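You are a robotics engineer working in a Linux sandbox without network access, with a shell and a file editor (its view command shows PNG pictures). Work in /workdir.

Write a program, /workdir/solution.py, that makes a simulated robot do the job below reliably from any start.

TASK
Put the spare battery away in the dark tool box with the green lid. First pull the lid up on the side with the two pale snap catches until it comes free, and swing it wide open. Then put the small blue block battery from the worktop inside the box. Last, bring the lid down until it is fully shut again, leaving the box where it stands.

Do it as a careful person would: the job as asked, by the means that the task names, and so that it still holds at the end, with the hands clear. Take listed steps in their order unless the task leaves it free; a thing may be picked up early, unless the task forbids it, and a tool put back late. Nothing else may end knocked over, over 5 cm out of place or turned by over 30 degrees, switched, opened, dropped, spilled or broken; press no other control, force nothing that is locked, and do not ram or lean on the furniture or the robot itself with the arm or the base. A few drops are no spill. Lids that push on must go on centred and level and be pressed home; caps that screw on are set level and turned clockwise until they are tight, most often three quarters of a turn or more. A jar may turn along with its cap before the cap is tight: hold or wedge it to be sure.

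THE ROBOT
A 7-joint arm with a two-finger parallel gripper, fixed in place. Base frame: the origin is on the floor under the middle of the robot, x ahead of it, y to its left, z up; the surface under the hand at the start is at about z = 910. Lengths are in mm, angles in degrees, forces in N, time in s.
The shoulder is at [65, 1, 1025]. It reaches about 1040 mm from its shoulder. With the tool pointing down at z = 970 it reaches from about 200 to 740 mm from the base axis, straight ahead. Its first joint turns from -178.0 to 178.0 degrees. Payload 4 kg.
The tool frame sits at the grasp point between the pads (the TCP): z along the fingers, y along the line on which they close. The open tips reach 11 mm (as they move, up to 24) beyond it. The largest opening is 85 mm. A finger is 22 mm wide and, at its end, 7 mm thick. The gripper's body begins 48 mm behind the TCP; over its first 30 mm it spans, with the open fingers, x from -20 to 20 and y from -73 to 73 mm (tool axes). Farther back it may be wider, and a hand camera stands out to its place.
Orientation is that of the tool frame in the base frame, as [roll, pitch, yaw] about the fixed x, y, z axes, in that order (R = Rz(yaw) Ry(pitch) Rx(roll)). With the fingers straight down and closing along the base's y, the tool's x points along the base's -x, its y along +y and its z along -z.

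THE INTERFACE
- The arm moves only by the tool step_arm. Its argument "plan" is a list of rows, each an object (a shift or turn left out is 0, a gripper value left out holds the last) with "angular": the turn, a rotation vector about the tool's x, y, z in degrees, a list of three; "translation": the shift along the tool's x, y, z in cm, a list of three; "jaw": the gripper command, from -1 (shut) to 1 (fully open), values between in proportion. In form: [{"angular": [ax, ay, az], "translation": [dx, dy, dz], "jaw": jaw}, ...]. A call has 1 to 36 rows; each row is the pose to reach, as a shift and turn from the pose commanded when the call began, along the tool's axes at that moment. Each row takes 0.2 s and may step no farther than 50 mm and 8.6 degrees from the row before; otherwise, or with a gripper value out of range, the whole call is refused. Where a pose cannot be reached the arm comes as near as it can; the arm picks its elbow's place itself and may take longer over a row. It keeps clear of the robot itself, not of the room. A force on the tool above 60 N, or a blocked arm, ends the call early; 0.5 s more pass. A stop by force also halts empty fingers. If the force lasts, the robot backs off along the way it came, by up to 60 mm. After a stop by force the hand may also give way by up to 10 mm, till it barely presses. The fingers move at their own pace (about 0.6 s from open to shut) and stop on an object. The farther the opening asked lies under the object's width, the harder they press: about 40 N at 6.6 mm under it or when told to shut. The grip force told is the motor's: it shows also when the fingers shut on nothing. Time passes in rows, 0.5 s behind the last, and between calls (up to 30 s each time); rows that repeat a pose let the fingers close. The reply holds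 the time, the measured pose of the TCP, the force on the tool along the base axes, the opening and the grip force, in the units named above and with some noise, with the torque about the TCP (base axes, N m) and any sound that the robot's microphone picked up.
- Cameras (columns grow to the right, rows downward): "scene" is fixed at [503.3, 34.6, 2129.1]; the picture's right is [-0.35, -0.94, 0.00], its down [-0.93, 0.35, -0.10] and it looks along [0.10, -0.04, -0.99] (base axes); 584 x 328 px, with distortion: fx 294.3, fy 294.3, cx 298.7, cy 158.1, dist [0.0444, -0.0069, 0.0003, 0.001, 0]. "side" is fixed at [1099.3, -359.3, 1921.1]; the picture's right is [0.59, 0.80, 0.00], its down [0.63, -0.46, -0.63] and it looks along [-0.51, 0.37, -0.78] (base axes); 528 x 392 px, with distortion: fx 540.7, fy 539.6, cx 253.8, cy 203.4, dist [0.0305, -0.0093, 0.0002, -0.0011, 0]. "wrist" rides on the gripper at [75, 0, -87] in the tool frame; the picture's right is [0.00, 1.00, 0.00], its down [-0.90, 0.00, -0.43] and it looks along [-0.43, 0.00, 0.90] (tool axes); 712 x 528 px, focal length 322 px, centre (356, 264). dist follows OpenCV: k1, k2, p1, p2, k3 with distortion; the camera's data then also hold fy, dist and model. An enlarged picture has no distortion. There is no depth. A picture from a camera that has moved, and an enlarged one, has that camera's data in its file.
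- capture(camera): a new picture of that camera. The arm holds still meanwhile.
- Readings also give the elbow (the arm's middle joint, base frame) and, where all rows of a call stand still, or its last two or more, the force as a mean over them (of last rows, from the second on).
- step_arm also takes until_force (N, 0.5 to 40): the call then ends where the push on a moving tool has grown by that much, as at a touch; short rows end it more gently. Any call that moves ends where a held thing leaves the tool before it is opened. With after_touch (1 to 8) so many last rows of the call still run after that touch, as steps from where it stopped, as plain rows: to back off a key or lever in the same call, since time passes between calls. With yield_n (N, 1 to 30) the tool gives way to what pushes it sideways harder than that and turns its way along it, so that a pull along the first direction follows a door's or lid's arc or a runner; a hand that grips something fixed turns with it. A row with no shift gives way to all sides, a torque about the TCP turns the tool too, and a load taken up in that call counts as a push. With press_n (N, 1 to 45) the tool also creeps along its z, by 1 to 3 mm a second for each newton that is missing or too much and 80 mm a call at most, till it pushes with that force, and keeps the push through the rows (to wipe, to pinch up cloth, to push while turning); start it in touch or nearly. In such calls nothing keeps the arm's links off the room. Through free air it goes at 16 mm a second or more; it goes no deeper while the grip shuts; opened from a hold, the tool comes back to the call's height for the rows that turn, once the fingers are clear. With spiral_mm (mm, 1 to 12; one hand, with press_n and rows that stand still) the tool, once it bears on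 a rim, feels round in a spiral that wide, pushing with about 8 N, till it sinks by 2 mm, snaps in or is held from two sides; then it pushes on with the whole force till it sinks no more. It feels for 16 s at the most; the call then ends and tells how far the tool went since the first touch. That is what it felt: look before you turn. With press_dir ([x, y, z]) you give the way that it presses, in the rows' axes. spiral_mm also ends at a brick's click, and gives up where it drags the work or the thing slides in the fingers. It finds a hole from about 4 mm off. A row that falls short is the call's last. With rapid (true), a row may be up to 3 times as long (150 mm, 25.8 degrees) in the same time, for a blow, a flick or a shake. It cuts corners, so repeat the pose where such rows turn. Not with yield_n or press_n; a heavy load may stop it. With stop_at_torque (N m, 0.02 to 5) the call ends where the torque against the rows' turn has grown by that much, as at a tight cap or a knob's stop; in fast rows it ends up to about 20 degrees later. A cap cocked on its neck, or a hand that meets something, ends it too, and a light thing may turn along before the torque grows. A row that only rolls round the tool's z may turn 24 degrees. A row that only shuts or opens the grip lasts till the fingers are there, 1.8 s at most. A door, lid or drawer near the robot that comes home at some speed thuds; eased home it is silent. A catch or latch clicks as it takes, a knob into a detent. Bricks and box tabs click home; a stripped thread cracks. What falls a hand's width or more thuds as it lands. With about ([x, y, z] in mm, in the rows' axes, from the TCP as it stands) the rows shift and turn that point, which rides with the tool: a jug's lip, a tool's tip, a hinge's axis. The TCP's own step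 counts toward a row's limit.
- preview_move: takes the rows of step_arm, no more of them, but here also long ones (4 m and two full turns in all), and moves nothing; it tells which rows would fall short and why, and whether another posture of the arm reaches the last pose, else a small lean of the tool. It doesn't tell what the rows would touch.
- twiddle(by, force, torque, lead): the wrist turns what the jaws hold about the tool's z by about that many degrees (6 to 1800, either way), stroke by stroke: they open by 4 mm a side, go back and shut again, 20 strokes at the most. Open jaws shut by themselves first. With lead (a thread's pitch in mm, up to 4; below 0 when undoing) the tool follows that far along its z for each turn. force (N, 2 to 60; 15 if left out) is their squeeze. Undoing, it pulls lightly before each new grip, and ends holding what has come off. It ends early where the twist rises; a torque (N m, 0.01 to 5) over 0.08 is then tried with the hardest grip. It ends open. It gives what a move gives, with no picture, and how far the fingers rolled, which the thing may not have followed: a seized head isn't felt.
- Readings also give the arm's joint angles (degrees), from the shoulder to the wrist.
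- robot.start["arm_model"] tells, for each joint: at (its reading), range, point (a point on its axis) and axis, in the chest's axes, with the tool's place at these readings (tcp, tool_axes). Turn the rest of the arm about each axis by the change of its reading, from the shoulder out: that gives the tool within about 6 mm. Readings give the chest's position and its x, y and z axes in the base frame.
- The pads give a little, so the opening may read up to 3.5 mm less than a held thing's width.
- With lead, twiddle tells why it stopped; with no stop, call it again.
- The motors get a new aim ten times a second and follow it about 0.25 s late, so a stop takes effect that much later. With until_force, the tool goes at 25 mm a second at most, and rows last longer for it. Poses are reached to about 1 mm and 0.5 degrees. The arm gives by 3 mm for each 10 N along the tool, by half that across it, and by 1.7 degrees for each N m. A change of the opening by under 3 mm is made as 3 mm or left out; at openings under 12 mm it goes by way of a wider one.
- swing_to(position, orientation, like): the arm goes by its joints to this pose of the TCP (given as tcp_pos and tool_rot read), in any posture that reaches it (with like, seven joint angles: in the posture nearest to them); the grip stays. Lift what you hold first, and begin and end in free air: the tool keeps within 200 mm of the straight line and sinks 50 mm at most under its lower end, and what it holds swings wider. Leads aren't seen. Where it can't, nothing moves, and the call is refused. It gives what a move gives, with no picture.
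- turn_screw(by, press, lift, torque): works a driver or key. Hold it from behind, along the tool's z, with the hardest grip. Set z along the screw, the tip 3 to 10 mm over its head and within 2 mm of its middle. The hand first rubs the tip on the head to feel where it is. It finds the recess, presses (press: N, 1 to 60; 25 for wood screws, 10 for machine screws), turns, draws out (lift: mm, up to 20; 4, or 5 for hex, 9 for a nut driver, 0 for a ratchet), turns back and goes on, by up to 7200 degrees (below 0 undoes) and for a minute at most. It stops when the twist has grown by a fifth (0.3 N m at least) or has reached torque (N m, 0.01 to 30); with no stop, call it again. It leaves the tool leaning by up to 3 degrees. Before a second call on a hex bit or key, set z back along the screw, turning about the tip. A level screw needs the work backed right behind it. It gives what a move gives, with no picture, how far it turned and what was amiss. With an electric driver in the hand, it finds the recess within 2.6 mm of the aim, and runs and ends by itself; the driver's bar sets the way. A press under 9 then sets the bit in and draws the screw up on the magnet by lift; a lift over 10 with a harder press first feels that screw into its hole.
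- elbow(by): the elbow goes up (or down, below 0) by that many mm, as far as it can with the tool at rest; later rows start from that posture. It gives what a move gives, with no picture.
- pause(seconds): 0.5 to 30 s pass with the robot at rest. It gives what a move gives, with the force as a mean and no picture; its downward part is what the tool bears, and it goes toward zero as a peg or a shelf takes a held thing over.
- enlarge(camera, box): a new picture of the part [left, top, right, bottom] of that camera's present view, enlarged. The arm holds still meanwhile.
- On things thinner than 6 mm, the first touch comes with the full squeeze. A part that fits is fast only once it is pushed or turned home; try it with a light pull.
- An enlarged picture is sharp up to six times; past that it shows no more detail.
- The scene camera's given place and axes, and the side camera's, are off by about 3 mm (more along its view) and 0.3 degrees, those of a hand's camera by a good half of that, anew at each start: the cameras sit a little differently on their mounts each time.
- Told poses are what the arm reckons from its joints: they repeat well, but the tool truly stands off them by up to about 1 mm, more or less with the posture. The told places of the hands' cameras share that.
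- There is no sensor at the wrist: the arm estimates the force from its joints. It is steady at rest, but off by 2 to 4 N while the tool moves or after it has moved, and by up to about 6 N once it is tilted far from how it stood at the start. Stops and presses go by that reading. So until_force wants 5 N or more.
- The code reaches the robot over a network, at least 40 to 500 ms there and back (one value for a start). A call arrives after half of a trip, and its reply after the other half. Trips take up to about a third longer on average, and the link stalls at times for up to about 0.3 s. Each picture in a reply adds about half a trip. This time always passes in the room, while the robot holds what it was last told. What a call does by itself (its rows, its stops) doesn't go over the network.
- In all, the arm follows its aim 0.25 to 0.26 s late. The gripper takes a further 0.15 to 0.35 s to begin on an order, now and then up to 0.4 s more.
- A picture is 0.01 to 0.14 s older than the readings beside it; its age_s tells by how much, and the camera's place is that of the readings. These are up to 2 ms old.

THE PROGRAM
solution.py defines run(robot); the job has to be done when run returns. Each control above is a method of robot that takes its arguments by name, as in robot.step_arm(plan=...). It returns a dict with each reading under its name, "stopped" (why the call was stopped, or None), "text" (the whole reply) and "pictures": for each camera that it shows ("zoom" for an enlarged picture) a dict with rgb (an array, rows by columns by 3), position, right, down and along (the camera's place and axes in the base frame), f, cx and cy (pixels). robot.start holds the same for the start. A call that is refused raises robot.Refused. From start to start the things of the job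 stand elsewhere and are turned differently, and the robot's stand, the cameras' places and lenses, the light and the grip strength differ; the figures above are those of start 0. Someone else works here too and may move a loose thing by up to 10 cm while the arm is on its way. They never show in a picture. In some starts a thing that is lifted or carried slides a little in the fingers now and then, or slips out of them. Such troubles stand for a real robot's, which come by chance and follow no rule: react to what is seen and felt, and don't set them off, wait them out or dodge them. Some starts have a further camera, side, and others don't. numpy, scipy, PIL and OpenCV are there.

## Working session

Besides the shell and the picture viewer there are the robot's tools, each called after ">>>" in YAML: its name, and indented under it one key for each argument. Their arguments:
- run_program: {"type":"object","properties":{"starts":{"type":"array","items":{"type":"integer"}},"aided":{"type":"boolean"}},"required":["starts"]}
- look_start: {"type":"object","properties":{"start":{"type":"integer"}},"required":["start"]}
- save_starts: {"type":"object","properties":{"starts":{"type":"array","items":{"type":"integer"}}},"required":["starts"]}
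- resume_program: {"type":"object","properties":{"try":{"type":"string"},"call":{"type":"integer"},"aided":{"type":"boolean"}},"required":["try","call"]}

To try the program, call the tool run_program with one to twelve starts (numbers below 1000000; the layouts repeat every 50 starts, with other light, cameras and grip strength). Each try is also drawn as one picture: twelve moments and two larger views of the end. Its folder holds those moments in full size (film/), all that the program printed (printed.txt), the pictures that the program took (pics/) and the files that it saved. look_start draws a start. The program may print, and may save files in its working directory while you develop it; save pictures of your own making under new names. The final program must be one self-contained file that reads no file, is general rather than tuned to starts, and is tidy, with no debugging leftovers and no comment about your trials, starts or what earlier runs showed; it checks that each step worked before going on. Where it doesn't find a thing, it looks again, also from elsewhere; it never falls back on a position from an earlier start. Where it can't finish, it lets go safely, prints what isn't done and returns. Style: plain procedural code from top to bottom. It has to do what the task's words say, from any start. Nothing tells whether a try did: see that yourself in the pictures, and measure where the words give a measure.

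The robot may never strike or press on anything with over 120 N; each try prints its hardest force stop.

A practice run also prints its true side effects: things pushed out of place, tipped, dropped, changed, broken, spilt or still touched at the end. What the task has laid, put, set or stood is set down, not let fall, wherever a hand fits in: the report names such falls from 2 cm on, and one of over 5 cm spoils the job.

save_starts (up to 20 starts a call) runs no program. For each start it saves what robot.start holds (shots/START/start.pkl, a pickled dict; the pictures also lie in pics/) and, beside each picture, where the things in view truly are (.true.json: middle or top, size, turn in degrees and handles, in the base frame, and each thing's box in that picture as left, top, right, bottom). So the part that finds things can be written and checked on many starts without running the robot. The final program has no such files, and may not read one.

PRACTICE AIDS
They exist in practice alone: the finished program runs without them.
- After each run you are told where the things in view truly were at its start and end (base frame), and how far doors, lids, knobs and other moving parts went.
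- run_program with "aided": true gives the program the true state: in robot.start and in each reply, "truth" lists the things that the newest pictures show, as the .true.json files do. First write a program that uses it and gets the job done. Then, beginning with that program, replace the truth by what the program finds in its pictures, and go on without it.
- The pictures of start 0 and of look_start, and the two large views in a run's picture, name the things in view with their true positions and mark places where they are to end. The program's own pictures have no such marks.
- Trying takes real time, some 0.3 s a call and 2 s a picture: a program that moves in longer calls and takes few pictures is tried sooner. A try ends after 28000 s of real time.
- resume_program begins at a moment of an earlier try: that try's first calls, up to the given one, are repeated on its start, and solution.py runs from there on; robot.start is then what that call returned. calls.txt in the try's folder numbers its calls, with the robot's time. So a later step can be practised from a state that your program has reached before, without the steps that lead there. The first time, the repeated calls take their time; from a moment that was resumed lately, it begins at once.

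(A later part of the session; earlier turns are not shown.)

View /workdir/dev/m_side0.png

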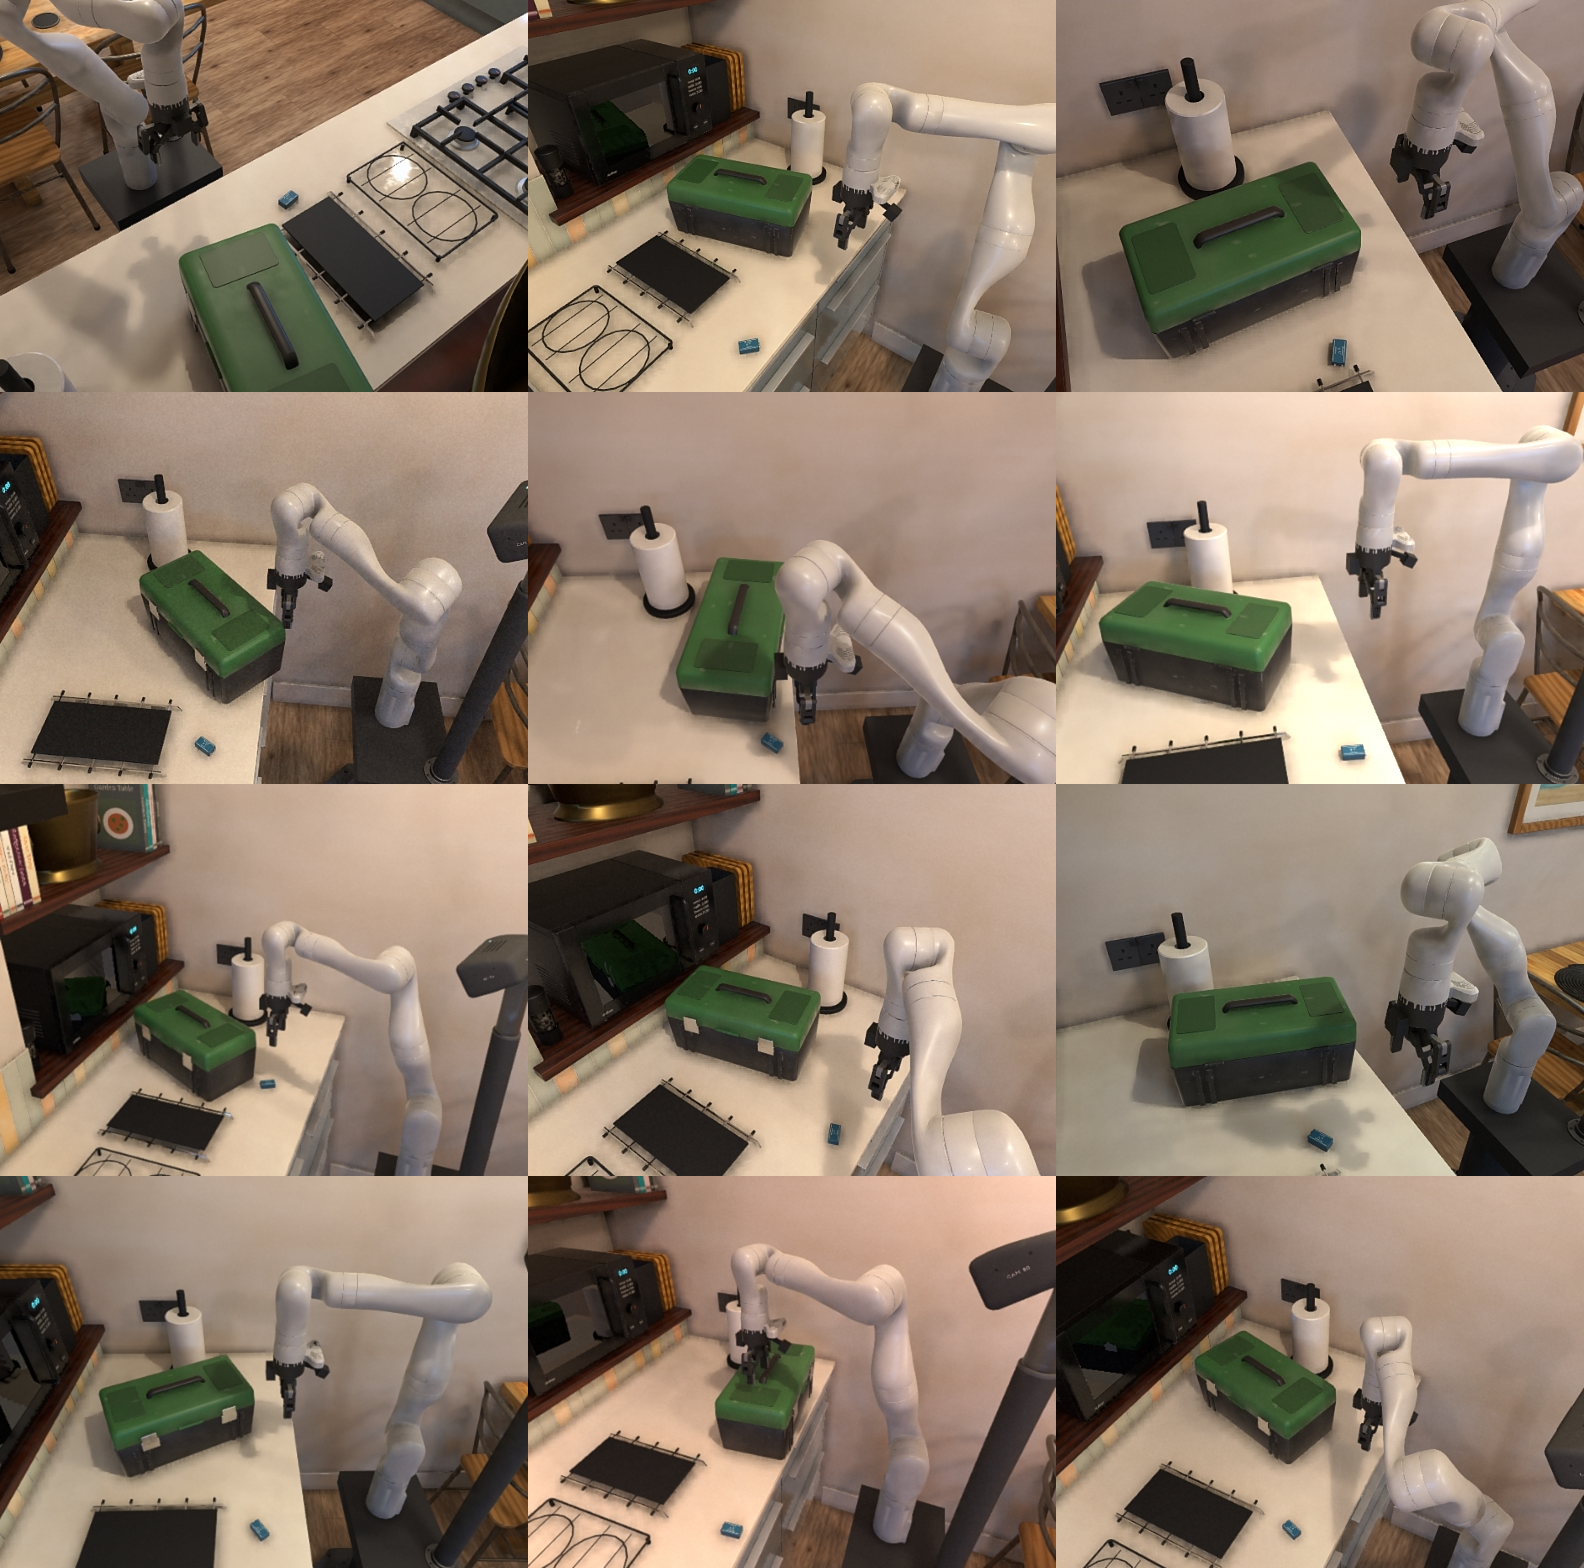

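```bash
cd /workdir; cat > solution.py <<'E'
import numpy as np, pickle
from scipy.spatial.transform import Rotation as Rot

def proj(cam, P):
    P=np.asarray(P,float)-cam['position']
    x,y,z=P@cam['right'],P@cam['down'],P@cam['along']
    return np.stack([cam['cx']+cam['f']*x/z, cam['cy']+cam['f']*y/z],-1)

def run(robot):
    s=robot.start
    print(s.keys()); print(s['truth'])
    th={t['name']:t for t in s['truth']}
    H=np.array(th['tool box lid']['handles'][0]); piv=np.array(th['tool box lid']['pivot'])
    out=[]
    for cam in ('side','scene'):
        u,v=proj(s['pictures'][cam],H)
        r=robot.enlarge(camera=cam,box=[int(u-90),int(v-70),int(u+90),int(v+70)])
        print({k:(v if k!='pictures' else {c:{a:(b.shape if a=='rgb' else b) for a,b in p.items()} for c,p in v.items()}) for k,v in r.items()})
        out.append(r)
    u,v=proj(s['pictures']['side'],H)
    r=robot.enlarge(camera='side',box=[int(u-50),int(v-37),int(u+50),int(v+37)])
    out.append(r)
    pickle.dump(out,open('out.pkl','wb'))
E
```

```text
(no output)
```

>>> run_program:
  starts: [9]
  aided: true

```text
start 9: the program ran to its end; ended at 0 s after 3 calls; force stops 0; side effects: none; picture: runs/004_start9/film.png
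truly, at the start (base frame, mm): tool box lid middle [668.0, -154.0, 1077.0], turned to -0.0 degrees (shut 0.0, open 105.0); new battery middle [443.0, 176.0, 918.0], turned -54.0 degrees; tool box middle [668.0, -155.0, 971.0], turned -154.0 degrees
truly, at the end (base frame, mm): tool box lid middle [668.0, -154.0, 1077.0], turned to -0.0 degrees (shut 0.0, open 105.0); new battery middle [443.0, 176.0, 918.0], turned -54.0 degrees; tool box middle [668.0, -155.0, 971.0], turned -154.0 degrees
truly, parts that move: tool box lid turns from 0 (shut) to 105 (open) degrees: -0 at the start, -0 to -0 on the way, -0 at the end
 'tool_rot', 'wrist_force', 'ft_torque', 'width', 'gripper_force', 'joint angles', 'elbow', 'chest position', 'chest axes', 'truth', 'pictures', 'arm_model'])
[{'name': 'tool box lid', 'centre': [668.0, -154.0, 1077.0], 'handles': [[621.0, -59.0, 1040.0]], 'moves': 'turns', 'axis': [0.9, 0.44, 0.0], 'pivot': [714.0, -250.0, 1034.0], 'now': -0.0, 'shut_open': [0.0, 105.0]}, {'name': 'new battery', 'centre': [443.0, 176.0, 918.0], 'size': [49.0, 26.0, 17.0], 'yaw': -54.0, 'tilt': 0, 'foot_top_z': [910.0, 927.0]}, {'name': 'tool box', 'centre': [668.0, -155.0, 971.0], 'size': [400.0, 208.0, 123.0], 'yaw': -154.0, 'tilt': 0, 'foot_top_z': [910.0, 1033.0]}]
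{'stopped': None, 'text': '2.81 times; it has an f, cx and cy of its own', '2.81 times; it has an f, cx and cy of its own': '', 'truth': [{'name': 'tool box lid', 'centre': [668.0, -154.0, 1077.0], 'handles': [[621.0, -59.0, 1040.0]], 'moves': 'turns', 'axis': [0.9, 0.44, 0.0], 'pivot': [714.0, -250.0, 1034.0], 'now': -0.0, 'shut_open': [0.0, 105.0]}, {'name': 'new battery', 'centre': [443.0, 176.0, 918.0], 'size': [49.0, 26.0, 17.0], 'yaw': -54.0, 'tilt': 0, 'foot_top_z': [910.0, 927.0]}, {'name': 'tool box', 'centre': [668.0, -155.0, 971.0], 'size': [400.0, 208.0, 123.0], 'yaw': -154.0, 'tilt': 0, 'foot_top_z': [910.0, 1033.0]}], 'pictures': {'zoom': {'position': array([ 465. ,  665.2, 1771.1]), 'right': array([-0.9999,  0.0154,  0.    ]), 'down': array([ 0.0097,  0.6267, -0.7792]), 'along': array([-0.012 , -0.7791, -0.6268]), 'f': 1058.0, 'cx': 436.0, 'cy': 77.0, 'age_s': 0.042, 'rgb': (393, 528, 3)}}}
{'stopped': None, 'text': '2.34 times; it has an f, cx and cy of its own', '2.34 times; it has an f, cx and cy of its own': '', 'truth': [{'name': 'tool box lid', 'centre': [668.0, -154.0, 1077.0], 'handles': [[621.0, -59.0, 1040.0]], 'moves': 'turns', 'axis': [0.9, 0.44, 0.0], 'pivot': [714.0, -250.0, 1034.0], 'now': -0.0, 'shut_open': [0.0, 105.0]}, {'name': 'new battery', 'centre': [443.0, 176.0, 918.0], 'size': [49.0, 26.0, 17.0], 'yaw': -54.0, 'tilt': 0, 'foot_top_z': [910.0, 927.0]}, {'name': 'tool box', 'centre': [668.0, -155.0, 971.0], 'size': [400.0, 208.0, 123.0], 'yaw': -154.0, 'tilt': 0, 'foot_top_z': [910.0, 1033.0]}], 'pictures': {'zoom': {'position': array([ 376.6, -179. , 2111.2]), 'right': array([ 0.6158, -0.7879,  0.    ]), 'down': array([-0.7705, -0.6022, -0.2088]), 'along': array([ 0.1645,  0.1286, -0.978 ]), 'f': 1055.0, 'cx': 240.0, 'cy': 198.8, 'age_s':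 0.023, 'rgb': (327, 584, 3)}}}
```

```bash
cd /workdir; ls -R runs/004_start9 | head -40; cat runs/004_start9/calls.txt; python3 -c "
from PIL import Image
import glob
f=sorted(glob.glob('runs/004_start9/pics/*zoom*.png'));print(f)
im=Image.new('RGB',(1120,790))
for j,a in enumerate(f): im.paste(Image.open(a),((j%2)*530,(j//2)*395))
im.save('dev/t.png')"
```

```text
runs/004_start9:
calls.txt
film
film.png
out.pkl
pics
printed.txt
solution.py

runs/004_start9/film:
00_0s.png
01_0s.png
02_0s.png
03_0s.png
04_0s.png
05_0s.png
06_0s.png
07_0s.png
08_0s.png
09_0s.png
10_0s.png
11_0s.png

runs/004_start9/pics:
000_scene.json
000_scene.png
000_side.json
000_side.png
000_wrist.json
000_wrist.png
001_zoom.json
001_zoom.png
002_zoom.json
002_zoom.png
003_zoom.json
003_zoom.png
1 0.1 s enlarge
2 0.2 s enlarge
3 0.3 s enlarge
['runs/004_start9/pics/001_zoom.png', 'runs/004_start9/pics/002_zoom.png', 'runs/004_start9/pics/003_zoom.png']
```

View /workdir/dev/t.png

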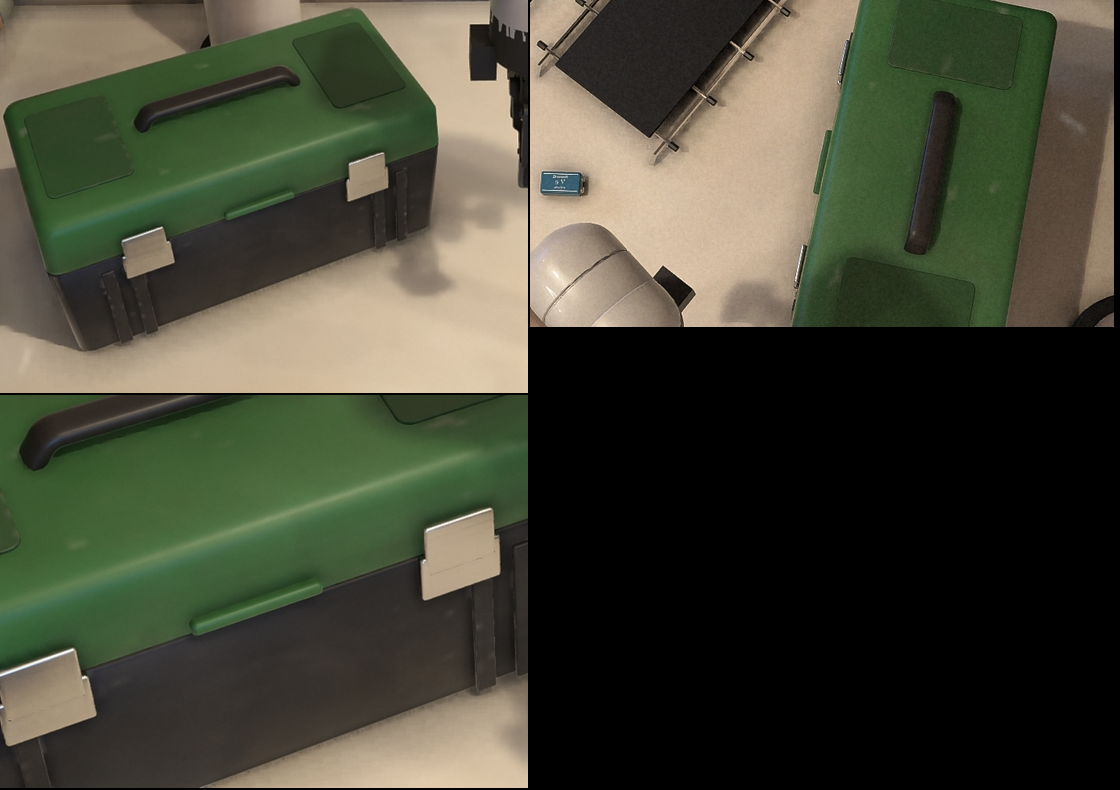

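```bash
cd /workdir; cat > dev/lib.py <<'E'
import numpy as np, pickle, cv2
from scipy.spatial.transform import Rotation as Rot
np.set_printoptions(precision=1,suppress=True,linewidth=200)
UP=np.array([0,0,1.])
def unit(v):
    v=np.asarray(v,float); return v/np.linalg.norm(v)
def proj(cam, P):
    P=np.asarray(P,float)-cam['position']
    x,y,z=P@cam['right'],P@cam['down'],P@cam['along']
    x=x/z;y=y/z
    if 'dist' in cam:
        k1,k2,p1,p2,k3=cam['dist']; r2=x*x+y*y; k=1+k1*r2+k2*r2**2+k3*r2**3
        x,y=x*k+2*p1*x*y+p2*(r2+2*x*x), y*k+p1*(r2+2*y*y)+2*p2*x*y
    return np.stack([cam['cx']+cam['f']*x, cam['cy']+cam.get('fy',cam['f'])*y],-1)
def pose(r):
    return np.array(r['tcp_pos'],float), Rot.from_euler('xyz',r['tool_rot'],degrees=True).as_matrix()
def frame(z,xhint=None,yhint=None):
    z=unit(z)
    if xhint is not None:
        x=np.asarray(xhint,float); x=unit(x-z*(x@z)); y=np.cross(z,x)
    else:
        y=np.asarray(yhint,float); y=unit(y-z*(y@z)); x=np.cross(y,z)
    return np.stack([x,y,z],1)
def rpy(R): return [float(a) for a in Rot.from_matrix(R).as_euler('xyz',degrees=True)]
def rot(axis,deg): return Rot.from_rotvec(unit(axis)*np.radians(deg)).as_matrix()
S={}
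def init(robot):
    S['robot']=robot; S['r']=robot.start; S['p'],S['R']=pose(robot.start); S['log']=[]
def show(tag,r):
    t={x['name']:x for x in r.get('truth',[])}
    print(tag,'t',r.get('time_s'),'p',r.get('tcp_pos'),'rot',r.get('tool_rot'),'F',r.get('wrist_force'),'T',r.get('ft_torque'),'w',r.get('width'),r.get('gripper_force'),'stop',r.get('stopped'),'lid',t.get('tool box lid',{}).get('now'),'box',t.get('tool box',{}).get('centre'),t.get('tool box',{}).get('tilt'),
       [k+':'+str(r[k]) for k in r if k not in('stopped','text','time_s','tcp_pos','tool_rot','wrist_force','ft_torque','width','gripper_force','joint angles','elbow','chest position','chest axes','truth','pictures','arm_model')])
def go(poses,jaw=None,mm=30,deg=7,hold=0,tag='go',**kw):
    p,R=S['p'],S['R']; pts=[]
    for q,Q in poses:
        rv=Rot.from_matrix(R.T@Q).as_rotvec()
        n=max(1,int(np.ceil(max(np.linalg.norm(q-p)/mm,np.degrees(np.linalg.norm(rv))/deg))))
        pts+=[(p+(q-p)*k/n,R@Rot.from_rotvec(rv*k/n).as_matrix()) for k in range(1,n+1)]
        p,R=q,Q
    pts+=[pts[-1]]*hold
    while pts:
        part,pts=pts[:36],pts[36:]
        p0,R0=S['p'],S['R']
        rows=[{'translation':(R0.T@(q-p0)/10).tolist(),'angular':Rot.from_matrix(R0.T@Q).as_rotvec(degrees=True).tolist()} for q,Q in part]
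        if jaw is not None:
            for w in rows: w['jaw']=jaw
        r=S['robot'].step_arm(plan=rows,**kw); S['r']=r
        show(tag,r)
        if r['stopped']:
            S['p'],S['R']=pose(r); break
        S['p'],S['R']=part[-1]
    return r
def swing(p,R,like=None):
    kw={} if like is None else {'like':[float(a) for a in like]}
    r=S['robot'].swing_to(position=[float(a) for a in p],orientation=rpy(R),**kw); S['r']=r
    S['p'],S['R']=np.array(p,float),R; show('swing',r); print('   q',r['joint angles'])
    return r
def snap(cam='wrist',box=None):
    r=S['robot'].capture(camera=cam) if box is None else S['robot'].enlarge(camera=cam,box=[int(b) for b in box])
    pic=list(r['pictures'].values())[0]
    S['log'].append({'pic':pic,'truth':r.get('truth'),'r':{k:v for k,v in S['r'].items() if k!='pictures'}})
    return pic
def zoom(cam,P,w=90):
    c=S['robot'].start['pictures'][cam] if cam!='wrist' else snap()
    u,v=proj(c,P); H,W=c['rgb'].shape[:2]; h=w*H/W
    u=np.clip(u,w,W-w); v=np.clip(v,h,H-h)
    return snap(cam,[u-w,v-h,u+w,v+h])
def dump(): pickle.dump(S['log'],open('out.pkl','wb'))
def truebox(r):
    th={t['name']:t for t in r['truth']}
    H=np.array(th['tool box lid']['handles'][0]); piv=np.array(th['tool box lid']['pivot'])
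    n=H-piv; n[2]=0; n=unit(n); c=np.array(th['tool box']['centre']); c[2]=0
    return c,np.cross(n,UP),n
E
cat > dev/e1.py <<'E'
def run(robot):
    init(robot)
    c,u,n=truebox(robot.start)
    print(c,u,n)
    B=lambda a,b,z: c+a*u+b*n+z*UP
    def look(eye,tgt):
        R=frame(tgt-eye,xhint=UP if abs(unit(tgt-eye)[2])<0.9 else [-1,0,0])
        R=R@rot([0,1,0],25.4)
        return eye-R@np.array([75,0,-87]),R
    go([(S['p']+UP*100,S['R'])])
    sg=np.sign(u[0])
    for eye,tgt in [(B(0,330,1200),B(0,100,1040)),(B(-sg*250,230,1180),B(0,100,1040)),(B(0,110,1350),B(0,100,1040)),(B(-sg*400,110,1150),B(0,100,1040)),(B(-sg*200,0,1400),B(0,0,1040))]:
        p,R=look(eye,tgt)
        try:
            go([(np.array([*S['p'][:2],max(S['p'][2],1200)]),S['R'])])
            swing(np.array([*p[:2],max(p[2],1200)]),R)
            go([(p,R)])
        except robot.Refused as e:
            print('refused',e); continue
        zoom('wrist',B(0,100,1040),80)
        zoom('side',S['p']-S['R'][:,2]*80,90)
    print(S['r']['text'])
    dump()
E
cat > dev/mk.sh <<'E'
#!/bin/bash
cat /workdir/dev/lib.py /workdir/dev/$1.py > /workdir/solution.py
E
chmod +x dev/mk.sh; dev/mk.sh e1
cat > dev/mont.py <<'E'
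import sys,glob
from PIL import Image, ImageDraw
def mont(files,out,cols=3,w=560):
    ims=[Image.open(f).convert('RGB') for f in files]
    ims=[i.resize((w,int(i.size[1]*w/i.size[0]))) for i in ims]
    h=max(i.size[1] for i in ims)
    im=Image.new('RGB',(w*cols,h*((len(ims)+cols-1)//cols)))
    for j,a in enumerate(ims):
        ImageDraw.Draw(a).text((4,4),files[j].split('/')[-1],fill=(255,255,0)); im.paste(a,((j%cols)*w,(j//cols)*h))
    im.save(out)
if __name__=='__main__':
    mont(sys.argv[3:],'/workdir/dev/t.png',int(sys.argv[1]),int(sys.argv[2]))
E
```

```text
(no output)
```

>>> run_program:
  starts: [9]
  aided: true

```text
start 9: the program ran to its end; ended at 21 s after 19 calls; force stops 0; side effects: none; picture: runs/005_start9/film.png
truly, at the start (base frame, mm): tool box lid middle [668.0, -154.0, 1077.0], turned to -0.0 degrees (shut 0.0, open 105.0); new battery middle [443.0, 176.0, 918.0], turned -54.0 degrees; tool box middle [668.0, -155.0, 971.0], turned -154.0 degrees
truly, at the end (base frame, mm): tool box lid middle [668.0, -154.0, 1077.0], turned to -0.0 degrees (shut 0.0, open 105.0); new battery middle [443.0, 176.0, 918.0], turned -54.0 degrees; tool box middle [668.0, -155.0, 971.0], turned -154.0 degrees; kitchen roll middle [680.0, -460.0, 1042.0], turned -90.0 degrees; kitchen roll holder middle [680.0, -460.0, 1075.0], turned -90.0 degrees
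truly, parts that move: tool box lid turns from 0 (shut) to 105 (open) degrees: -0 at the start, -0 to -0 on the way, -0 at the end; cutlery drawer slides from 0 (shut) to 430 (open) mm: 0 at the start, 0 to 0 on the way, 0 at the end
wing t 6.2 p [555.9, 76.1, 1200.0] rot [-179.5, -80.4, -64.7] F [-2.6, -0.1, 0.5] T [0.32, -0.46, 0.28] w 85.1 0.0 stop None lid -0.0 box [668.0, -155.0, 971.0] 0 []
   q [57.8, 32.2, 22.6, 84.0, 65.3, 92.7, -114.6]
go t 7.4 p [555.6, 75.2, 1111.6] rot [-179.1, -80.5, -65.2] F [-2.1, 1.6, 0.9] T [0.55, -0.42, 0.24] w 85.1 0.1 stop None lid -0.0 box [668.0, -155.0, 971.0] 0 ["joints allow a turn about the tool's z of:[50.0, -310.0]"]
go t 9.2 p [555.1, 75.5, 1200.3] rot [-179.4, -80.4, -64.8] F [-1.6, 1.7, -1.8] T [-0.01, -0.54, 0.02] w 85.1 0.0 stop None lid -0.0 box [668.0, -155.0, 971.0] 0 ["joints allow a turn about the tool's z of:[60.0, -290.0]"]
refused it found no way there; nothing moved
go t 10.0 p [555.4, 75.7, 1199.6] rot [-179.5, -80.5, -64.6] F [-1.7, 1.7, -1.7] T [0.0, -0.57, 0.03] w 85.1 0.1 stop None lid -0.0 box [668.0, -155.0, 971.0] 0 ['mean force:[-1.61, 1.66, -1.67]', "joints allow a turn about the tool's z of:[60.0, -290.0]"]
refused it found no way there; nothing moved
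go t 10.9 p [555.4, 75.7, 1199.7] rot [-179.4, -80.5, -64.7] F [-1.5, 1.6, -1.7] T [-0.01, -0.55, 0.01] w 85.1 0.0 stop None lid -0.0 box [668.0, -155.0, 971.0] 0 ['mean force:[-1.62, 1.63, -1.67]', "joints allow a turn about the tool's z of:[60.0, -290.0]"]
refused it found no way there; nothing moved
go t 11.7 p [555.4, 75.7, 1199.7] rot [-179.4, -80.5, -64.7] F [-1.7, 1.6, -1.7] T [-0.01, -0.55, 0.01] w 85.1 0.1 stop None lid -0.0 box [668.0, -155.0, 971.0] 0 ['mean force:[-1.62, 1.62, -1.68]', "joints allow a turn about the tool's z of:[60.0, -290.0]"]
swing t 20.1 p [512.3, -230.8, 1288.6] rot [-179.8, -54.4, 25.7] F [-1.0, -0.6, -0.1] T [0.2, -0.2, 0.21] w 85.1 0.0 stop None lid -0.0 box [668.0, -155.0, 971.0] 0 []
   q [77.5, -43.5, 73.2, 72.1, 13.3, 70.5, 37.5]
go t 20.9 p [512.3, -230.7, 1288.7] rot [-179.9, -54.4, 25.7] F [-1.0, -0.6, -0.1] T [0.19, -0.21, 0.22] w 85.1 0.0 stop None lid -0.0 box [668.0, -155.0, 971.0] 0 ['mean force:[-1.02, -0.59, -0.09]', "joints allow a turn about the tool's z of:[250.0, -170.0]"]
time_s: 20.9
tcp_pos: [512.3, -230.7, 1288.7]
tool_rot: [-179.9, -54.4, 25.7]
wrist_force: [-1.0, -0.6, -0.1]
mean force: [-1.02, -0.59, -0.09]
ft_torque: [0.19, -0.21, 0.22]
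width: 85.1
gripper_force: 0.0
joint angles: [77.5, -43.4, 73.2, 72.1, 13.3, 70.5, 37.5]
elbow: [8.0, -280.1, 1334.8]
joints allow a turn about the tool's z of: [250.0, -170.0]
chest position: [0.2, 0.1, 1024.8]
chest axes: [[1.0, 0.0, 0.0], [0.0, 1.0, 0.0], [0.0, 0.0, 1.0]]
```

```bash
cd /workdir; python3 dev/mont.py 2 712 runs/005_start9/pics/*zoom.png; ls runs/005_start9/pics/*.png
```

```text
runs/005_start9/pics/000_scene.png
runs/005_start9/pics/000_side.png
runs/005_start9/pics/000_wrist.png
runs/005_start9/pics/006_wrist.png
runs/005_start9/pics/007_zoom.png
runs/005_start9/pics/008_zoom.png
runs/005_start9/pics/020_wrist.png
runs/005_start9/pics/021_zoom.png
runs/005_start9/pics/022_zoom.png
```

View /workdir/dev/t.png

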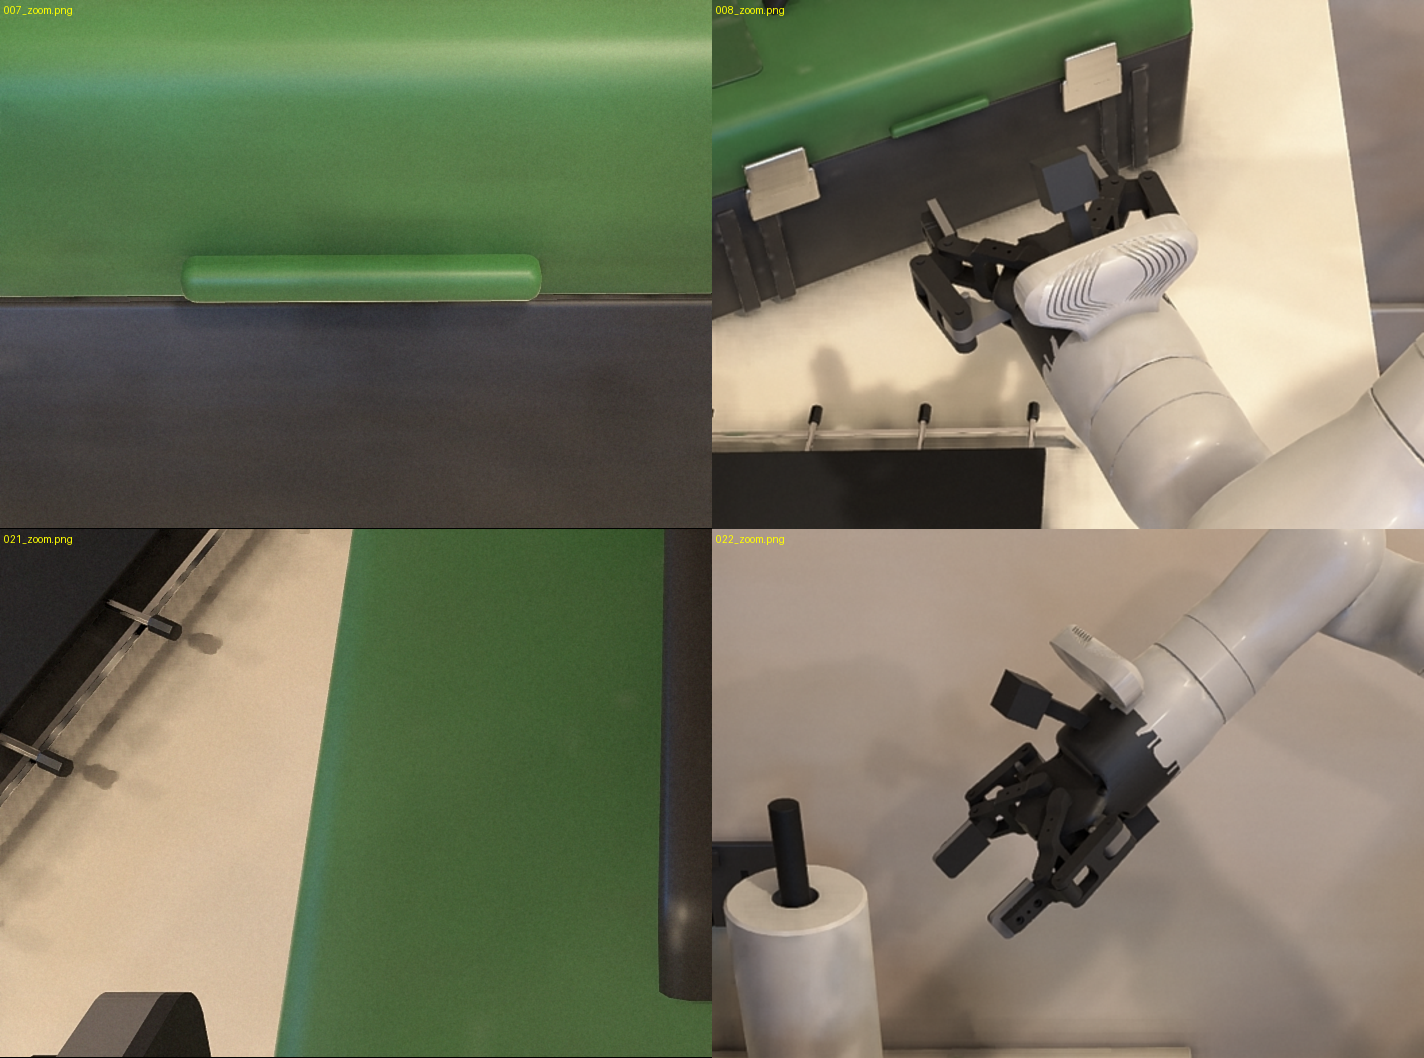

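```bash
cd /workdir; cat runs/005_start9/printed.txt | cut -c1-220 | head -12; cat > dev/kin.py <<'E'
import numpy as np, pickle
from scipy.spatial.transform import Rotation as Rot
class Arm:
    def __init__(s,start):
        m=start['arm_model']; C=np.array(start['chest axes']).T; o=np.array(start['chest position'])
        s.at=np.array(m['at']); s.rng=np.array(m['range'])
        s.pt=np.array(m['point'])@C.T+o; s.ax=np.array(m['axis'])@C.T; s.ax/=np.linalg.norm(s.ax,axis=1)[:,None]
        s.tcp=C@np.array(m['tcp'])+o; s.R0=C@np.array(m['tool_axes']).T
    def fk(s,q):
        R=np.eye(3); t=np.zeros(3); P=[];A=[]
        Rs=Rot.from_rotvec(s.ax*np.radians(np.asarray(q)-s.at)[:,None]).as_matrix()
        for i in range(7):
            P.append(R@s.pt[i]+t); A.append(R@s.ax[i])
            t=t+R@(s.pt[i]-Rs[i]@s.pt[i]); R=R@Rs[i]
        return R@s.tcp+t, R@s.R0, np.array(P), np.array(A)
    def ik(s,p,R,q0,it=60):
        q=np.array(q0,float)
        for k in range(it):
            a,B,P,A=s.fk(q)
            e=np.r_[p-a,200*Rot.from_matrix(R@B.T).as_rotvec()]
            if np.linalg.norm(e)<0.3: break
            J=np.vstack([np.cross(A,a-P).T,200*A.T])
            dq=np.degrees(J.T@np.linalg.solve(J@J.T+400*np.eye(6),e))
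            dq*=min(1,15/np.abs(dq).max())
            q=np.clip(q+dq,s.rng[:,0],s.rng[:,1])
        return q,np.linalg.norm(e)
if __name__=='__main__':
    np.set_printoptions(precision=1,suppress=True,linewidth=200)
    A=Arm(pickle.load(open('/workdir/shots/9/start.pkl','rb')))
    for q in ([57.8, 32.2, 22.6, 84.0, 65.3, 92.7, -114.6],[77.5, -43.4, 73.2, 72.1, 13.3, 70.5, 37.5],[0]*7):
        p,R,P,X=A.fk(q); print(p,Rot.from_matrix(R).as_euler('xyz',degrees=True)); print(P); print(X);print(R)
E
python3 dev/kin.py
```

```text
[ 668. -155.    0.] [ 0.9  0.4 -0. ] [-0.4  0.9  0. ]
go t 1.4 p [370.8, -48.4, 1229.3] rot [-180.0, 0.0, -180.0] F [-1.8, -1.0, -2.4] T [0.21, -0.4, -0.05] w 85.1 0.0 stop None lid -0.0 box [668.0, -155.0, 971.0] 0 ["joints allow a turn about the tool's z of:[0.0, -340.0]"
go t 2.2 p [370.7, -48.4, 1229.2] rot [-180.0, 0.0, -180.0] F [-1.7, -1.0, -2.3] T [0.19, -0.43, -0.05] w 85.1 0.1 stop None lid -0.0 box [668.0, -155.0, 971.0] 0 ['mean force:[-1.74, -0.96, -2.36]', "joints allow a turn
swing t 6.2 p [555.9, 76.1, 1200.0] rot [-179.5, -80.4, -64.7] F [-2.6, -0.1, 0.5] T [0.32, -0.46, 0.28] w 85.1 0.0 stop None lid -0.0 box [668.0, -155.0, 971.0] 0 []
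   q [57.8, 32.2, 22.6, 84.0, 65.3, 92.7, -114.6]
go t 7.4 p [555.6, 75.2, 1111.6] rot [-179.1, -80.5, -65.2] F [-2.1, 1.6, 0.9] T [0.55, -0.42, 0.24] w 85.1 0.1 stop None lid -0.0 box [668.0, -155.0, 971.0] 0 ["joints allow a turn about the tool's z of:[50.0, -310.0]"]
go t 9.2 p [555.1, 75.5, 1200.3] rot [-179.4, -80.4, -64.8] F [-1.6, 1.7, -1.8] T [-0.01, -0.54, 0.02] w 85.1 0.0 stop None lid -0.0 box [668.0, -155.0, 971.0] 0 ["joints allow a turn about the tool's z of:[60.0, -290.0]
refused it found no way there; nothing moved
go t 10.0 p [555.4, 75.7, 1199.6] rot [-179.5, -80.5, -64.6] F [-1.7, 1.7, -1.7] T [0.0, -0.57, 0.03] w 85.1 0.1 stop None lid -0.0 box [668.0, -155.0, 971.0] 0 ['mean force:[-1.61, 1.66, -1.67]', "joints allow a turn ab
refused it found no way there; nothing moved
go t 10.9 p [555.4, 75.7, 1199.7] rot [-179.4, -80.5, -64.7] F [-1.5, 1.6, -1.7] T [-0.01, -0.55, 0.01] w 85.1 0.0 stop None lid -0.0 box [668.0, -155.0, 971.0] 0 ['mean force:[-1.62, 1.63, -1.67]', "joints allow a turn 
refused it found no way there; nothing moved
[ 556.    76.2 1200. ] [-179.5  -80.3  -64.6]
[[  60.2    0.1  896.4]
 [  64.7   -2.8 1024.8]
 [ 129.8   88.7 1202.8]
 [ 185.8  188.5 1379.5]
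 [ 341.8  297.8 1294.7]
 [ 423.   350.8 1252.1]
 [ 494.9  202.3 1223.9]]
[[ 0.   0.   1. ]
 [-0.8  0.5  0. ]
 [-0.3 -0.5 -0.8]
 [-0.6  0.8 -0.2]
 [-0.8 -0.5  0.4]
 [-0.4 -0.  -0.9]
 [-0.4  0.9  0.2]]
[[ 0.1 -0.9  0.4]
 [-0.2 -0.4 -0.9]
 [ 1.  -0.  -0.2]]
[ 512.5 -230.8 1288.1] [-179.9  -54.3   25.8]
[[  60.2    0.1  896.4]
 [  65.4   -1.1 1024.8]
 [  40.3 -143.6 1177.7]
 [   8.3 -280.  1334.8]
 [ 192.3 -318.7 1424.9]
 [ 286.3 -340.6 1468.6]
 [ 408.6 -281.1 1371. ]]
[[ 0.   0.   1. ]
 [-1.   0.2  0. ]
 [ 0.1  0.7 -0.7]
 [-0.1  0.7  0.7]
 [-0.9  0.2 -0.4]
 [-0.   0.9  0.5]
 [-0.7 -0.4  0.6]]
[[ 0.5  0.4  0.7]
 [ 0.3 -0.9  0.4]
 [ 0.8 -0.  -0.6]]
[  60.3    1.4 2069.4] [  0.   0. 180.]
[[  60.2    0.1  896.4]
 [  60.2   -5.3 1024.8]
 [  60.1  -11.6 1235.2]
 [  60.2   -5.2 1445.6]
 [  60.2    1.1 1654. ]
 [  60.3    1.3 1759.9]
 [  60.3    1.4 1927.3]]
[[ 0.  0.  1.]
 [ 0.  1.  0.]
 [ 0.  0. -1.]
 [ 0.  1.  0.]
 [ 0.  0. -1.]
 [ 0.  1. -0.]
 [ 0. -0. -1.]]
[[-1. -0. -0.]
 [ 0. -1.  0.]
 [-0.  0.  1.]]
```

```bash
cd /workdir; cat > dev/e2.py <<'E'
def run(robot):
    init(robot)
    c,u,n=truebox(robot.start)
    B=lambda a,b,z: c+a*u+b*n+z*UP
    def look(eye,tgt,xh,off=0):
        R=frame(tgt-eye,xhint=xh)
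        R=R@rot([0,1,0],25.4+off)
        return eye-R@np.array([75,0,-87]),R
    go([(S['p']+UP*100,S['R'])])
    for eye,tgt,xh in [(B(-40,125,1270),B(0,100,1040),[-1,0,0]),(B(-120,0,1330),B(-120,0,1040),[-1,0,0]),(B(-60,-115,1270),B(-60,-100,1040),[-1,0,0])]:
        p,R=look(eye,tgt,xh)
        go([(np.array([*S['p'][:2],max(S['p'][2],1200)]),S['R']),(np.array([*p[:2],max(p[2],1200)]),R),(p,R)])
        zoom('wrist',tgt,90)
    p,R=look(B(-350,150,1250),B(0,100,1040),[0,0,1])
    go([(B(-300,200,1250),S['R'])])
    go([(S['p'],S['R']@rot([0,0,1],-90)),(S['p'],S['R']@rot([0,0,1],-179))])
    go([(p,R)])
    zoom('wrist',B(0,100,1040),60)
    p,R=look(B(-350,160,1060),B(0,100,1040),[0,0,1],-15)
    go([(p,R)])
    zoom('wrist',B(0,100,1040),60)
    zoom('side',S['p']-S['R'][:,2]*80,90)
    zoom('scene',S['p']-S['R'][:,2]*80,90)
    dump()
E
dev/mk.sh e2
```

```text
(no output)
```

>>> run_program:
  starts: [9]
  aided: true

```text
start 9: the program ran to its end; ended at 20 s after 20 calls; force stops 0; side effects: none; picture: runs/006_start9/film.png
truly, at the start (base frame, mm): tool box lid middle [668.0, -154.0, 1077.0], turned to -0.0 degrees (shut 0.0, open 105.0); new battery middle [443.0, 176.0, 918.0], turned -54.0 degrees; tool box middle [668.0, -155.0, 971.0], turned -154.0 degrees
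truly, at the end (base frame, mm): tool box lid middle [668.0, -154.0, 1077.0], turned to -0.0 degrees (shut 0.0, open 105.0); new battery middle [443.0, 176.0, 918.0], turned -54.0 degrees; tool box middle [668.0, -155.0, 971.0], turned -154.0 degrees
truly, parts that move: tool box lid turns from 0 (shut) to 105 (open) degrees: -0 at the start, -0 to -0 on the way, -0 at the end
.0] w 85.1 0.0 stop None lid -0.0 box [668.0, -155.0, 971.0] 0 ["joints allow a turn about the tool's z of:[0.0, -340.0]"]
go t 3.1 p [491.1, -54.5, 1214.4] rot [-179.6, -6.3, 179.9] F [-1.7, -0.4, -2.3] T [0.11, -0.33, -0.02] w 85.1 0.1 stop None lid -0.0 box [668.0, -155.0, 971.0] 0 ['out of reach, approached as far as the arm can:row 6 (row 6: joint 6 at its end (1 is at the shoulder); short by 23.0 mm and 2.0 degrees)', "joints allow a turn about the tool's z of:[0.0, -350.0]"]
go t 4.2 p [489.8, -55.1, 1216.5] rot [-179.2, -5.9, 179.8] F [-1.1, -0.6, -2.1] T [0.18, -0.19, -0.05] w 85.1 0.0 stop None lid -0.0 box [668.0, -155.0, 971.0] 0 ['out of reach, approached as far as the arm can:row 1 (row 1: joint 6 at its end (1 is at the shoulder); short by 14.0 mm and 0.0 degrees)', "joints allow a turn about the tool's z of:[0.0, -350.0]"]
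go t 5.4 p [493.2, -57.7, 1216.3] rot [-179.2, -5.9, 179.8] F [-2.1, -0.4, -1.7] T [0.02, -0.4, 0.07] w 85.1 0.1 stop None lid -0.0 box [668.0, -155.0, 971.0] 0 ['out of reach, approached as far as the arm can:row 2 (row 2: joint 6 at its end (1 is at the shoulder); short by 21.0 mm and 1.0 degrees)', "joints allow a turn about the tool's z of:[10.0, -350.0]"]
go t 9.6 p [274.1, 42.5, 1179.2] rot [-179.5, -5.4, 179.9] F [1.2, -0.5, 0.6] T [0.15, 0.03, 0.01] w 85.1 0.1 stop None lid -0.0 box [668.0, -155.0, 971.0] 0 ["out of reach, approached as far as the arm can:row 9 (row 9: the arm would meet the robot's body; short by 13.0 mm and 0.0 degrees)", "joints allow a turn about the tool's z of:[40.0, 0.0]"]
go t 15.3 p [274.2, 42.8, 1179.4] rot [179.3, 5.7, -1.1] F [1.1, 0.0, -1.1] T [0.05, 0.05, 0.07] w 85.1 0.0 stop None lid -0.0 box [668.0, -155.0, 971.0] 0 ["joints allow a turn about the tool's z of:[220.0, 0.0]"]
go t 18.7 p [308.9, 22.0, 1156.0] rot [179.5, -41.6, 8.7] F [0.3, -2.1, 0.8] T [0.33, -0.06, 0.28] w 85.1 0.1 stop None lid -0.0 box [668.0, -155.0, 971.0] 0 ['out of reach, approached as far as the arm can:row 8 (row 8: joint 3 at its end (1 is at the shoulder); short by 4.0 mm and 5.0 degrees)', "joints allow a turn about the tool's z of:[270.0, -90.0]"]
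go t 19.7 p [309.2, 21.9, 1155.1] rot [179.5, -41.5, 8.7] F [-0.6, -1.5, 0.5] T [0.39, -0.18, 0.29] w 85.1 0.0 stop None lid -0.0 box [668.0, -155.0, 971.0] 0 ['out of reach, approached as far as the arm can:row 1 (row 1: joint 3 at its end (1 is at the shoulder); short by 28.0 mm and 2.0 degrees)', "joints allow a turn about the tool's z of:[270.0, -90.0]"]
```

```bash
cd /workdir; python3 dev/mont.py 3 600 runs/006_start9/pics/*zoom.png runs/006_start9/pics/01[0-9]_wrist.png; ls runs/006_start9/pics/*.png
```

```text
runs/006_start9/pics/000_scene.png
runs/006_start9/pics/000_side.png
runs/006_start9/pics/000_wrist.png
runs/006_start9/pics/003_wrist.png
runs/006_start9/pics/004_zoom.png
runs/006_start9/pics/006_wrist.png
runs/006_start9/pics/007_zoom.png
runs/006_start9/pics/010_wrist.png
runs/006_start9/pics/011_zoom.png
runs/006_start9/pics/016_wrist.png
runs/006_start9/pics/017_zoom.png
runs/006_start9/pics/019_wrist.png
runs/006_start9/pics/020_zoom.png
runs/006_start9/pics/021_zoom.png
runs/006_start9/pics/022_zoom.png
```

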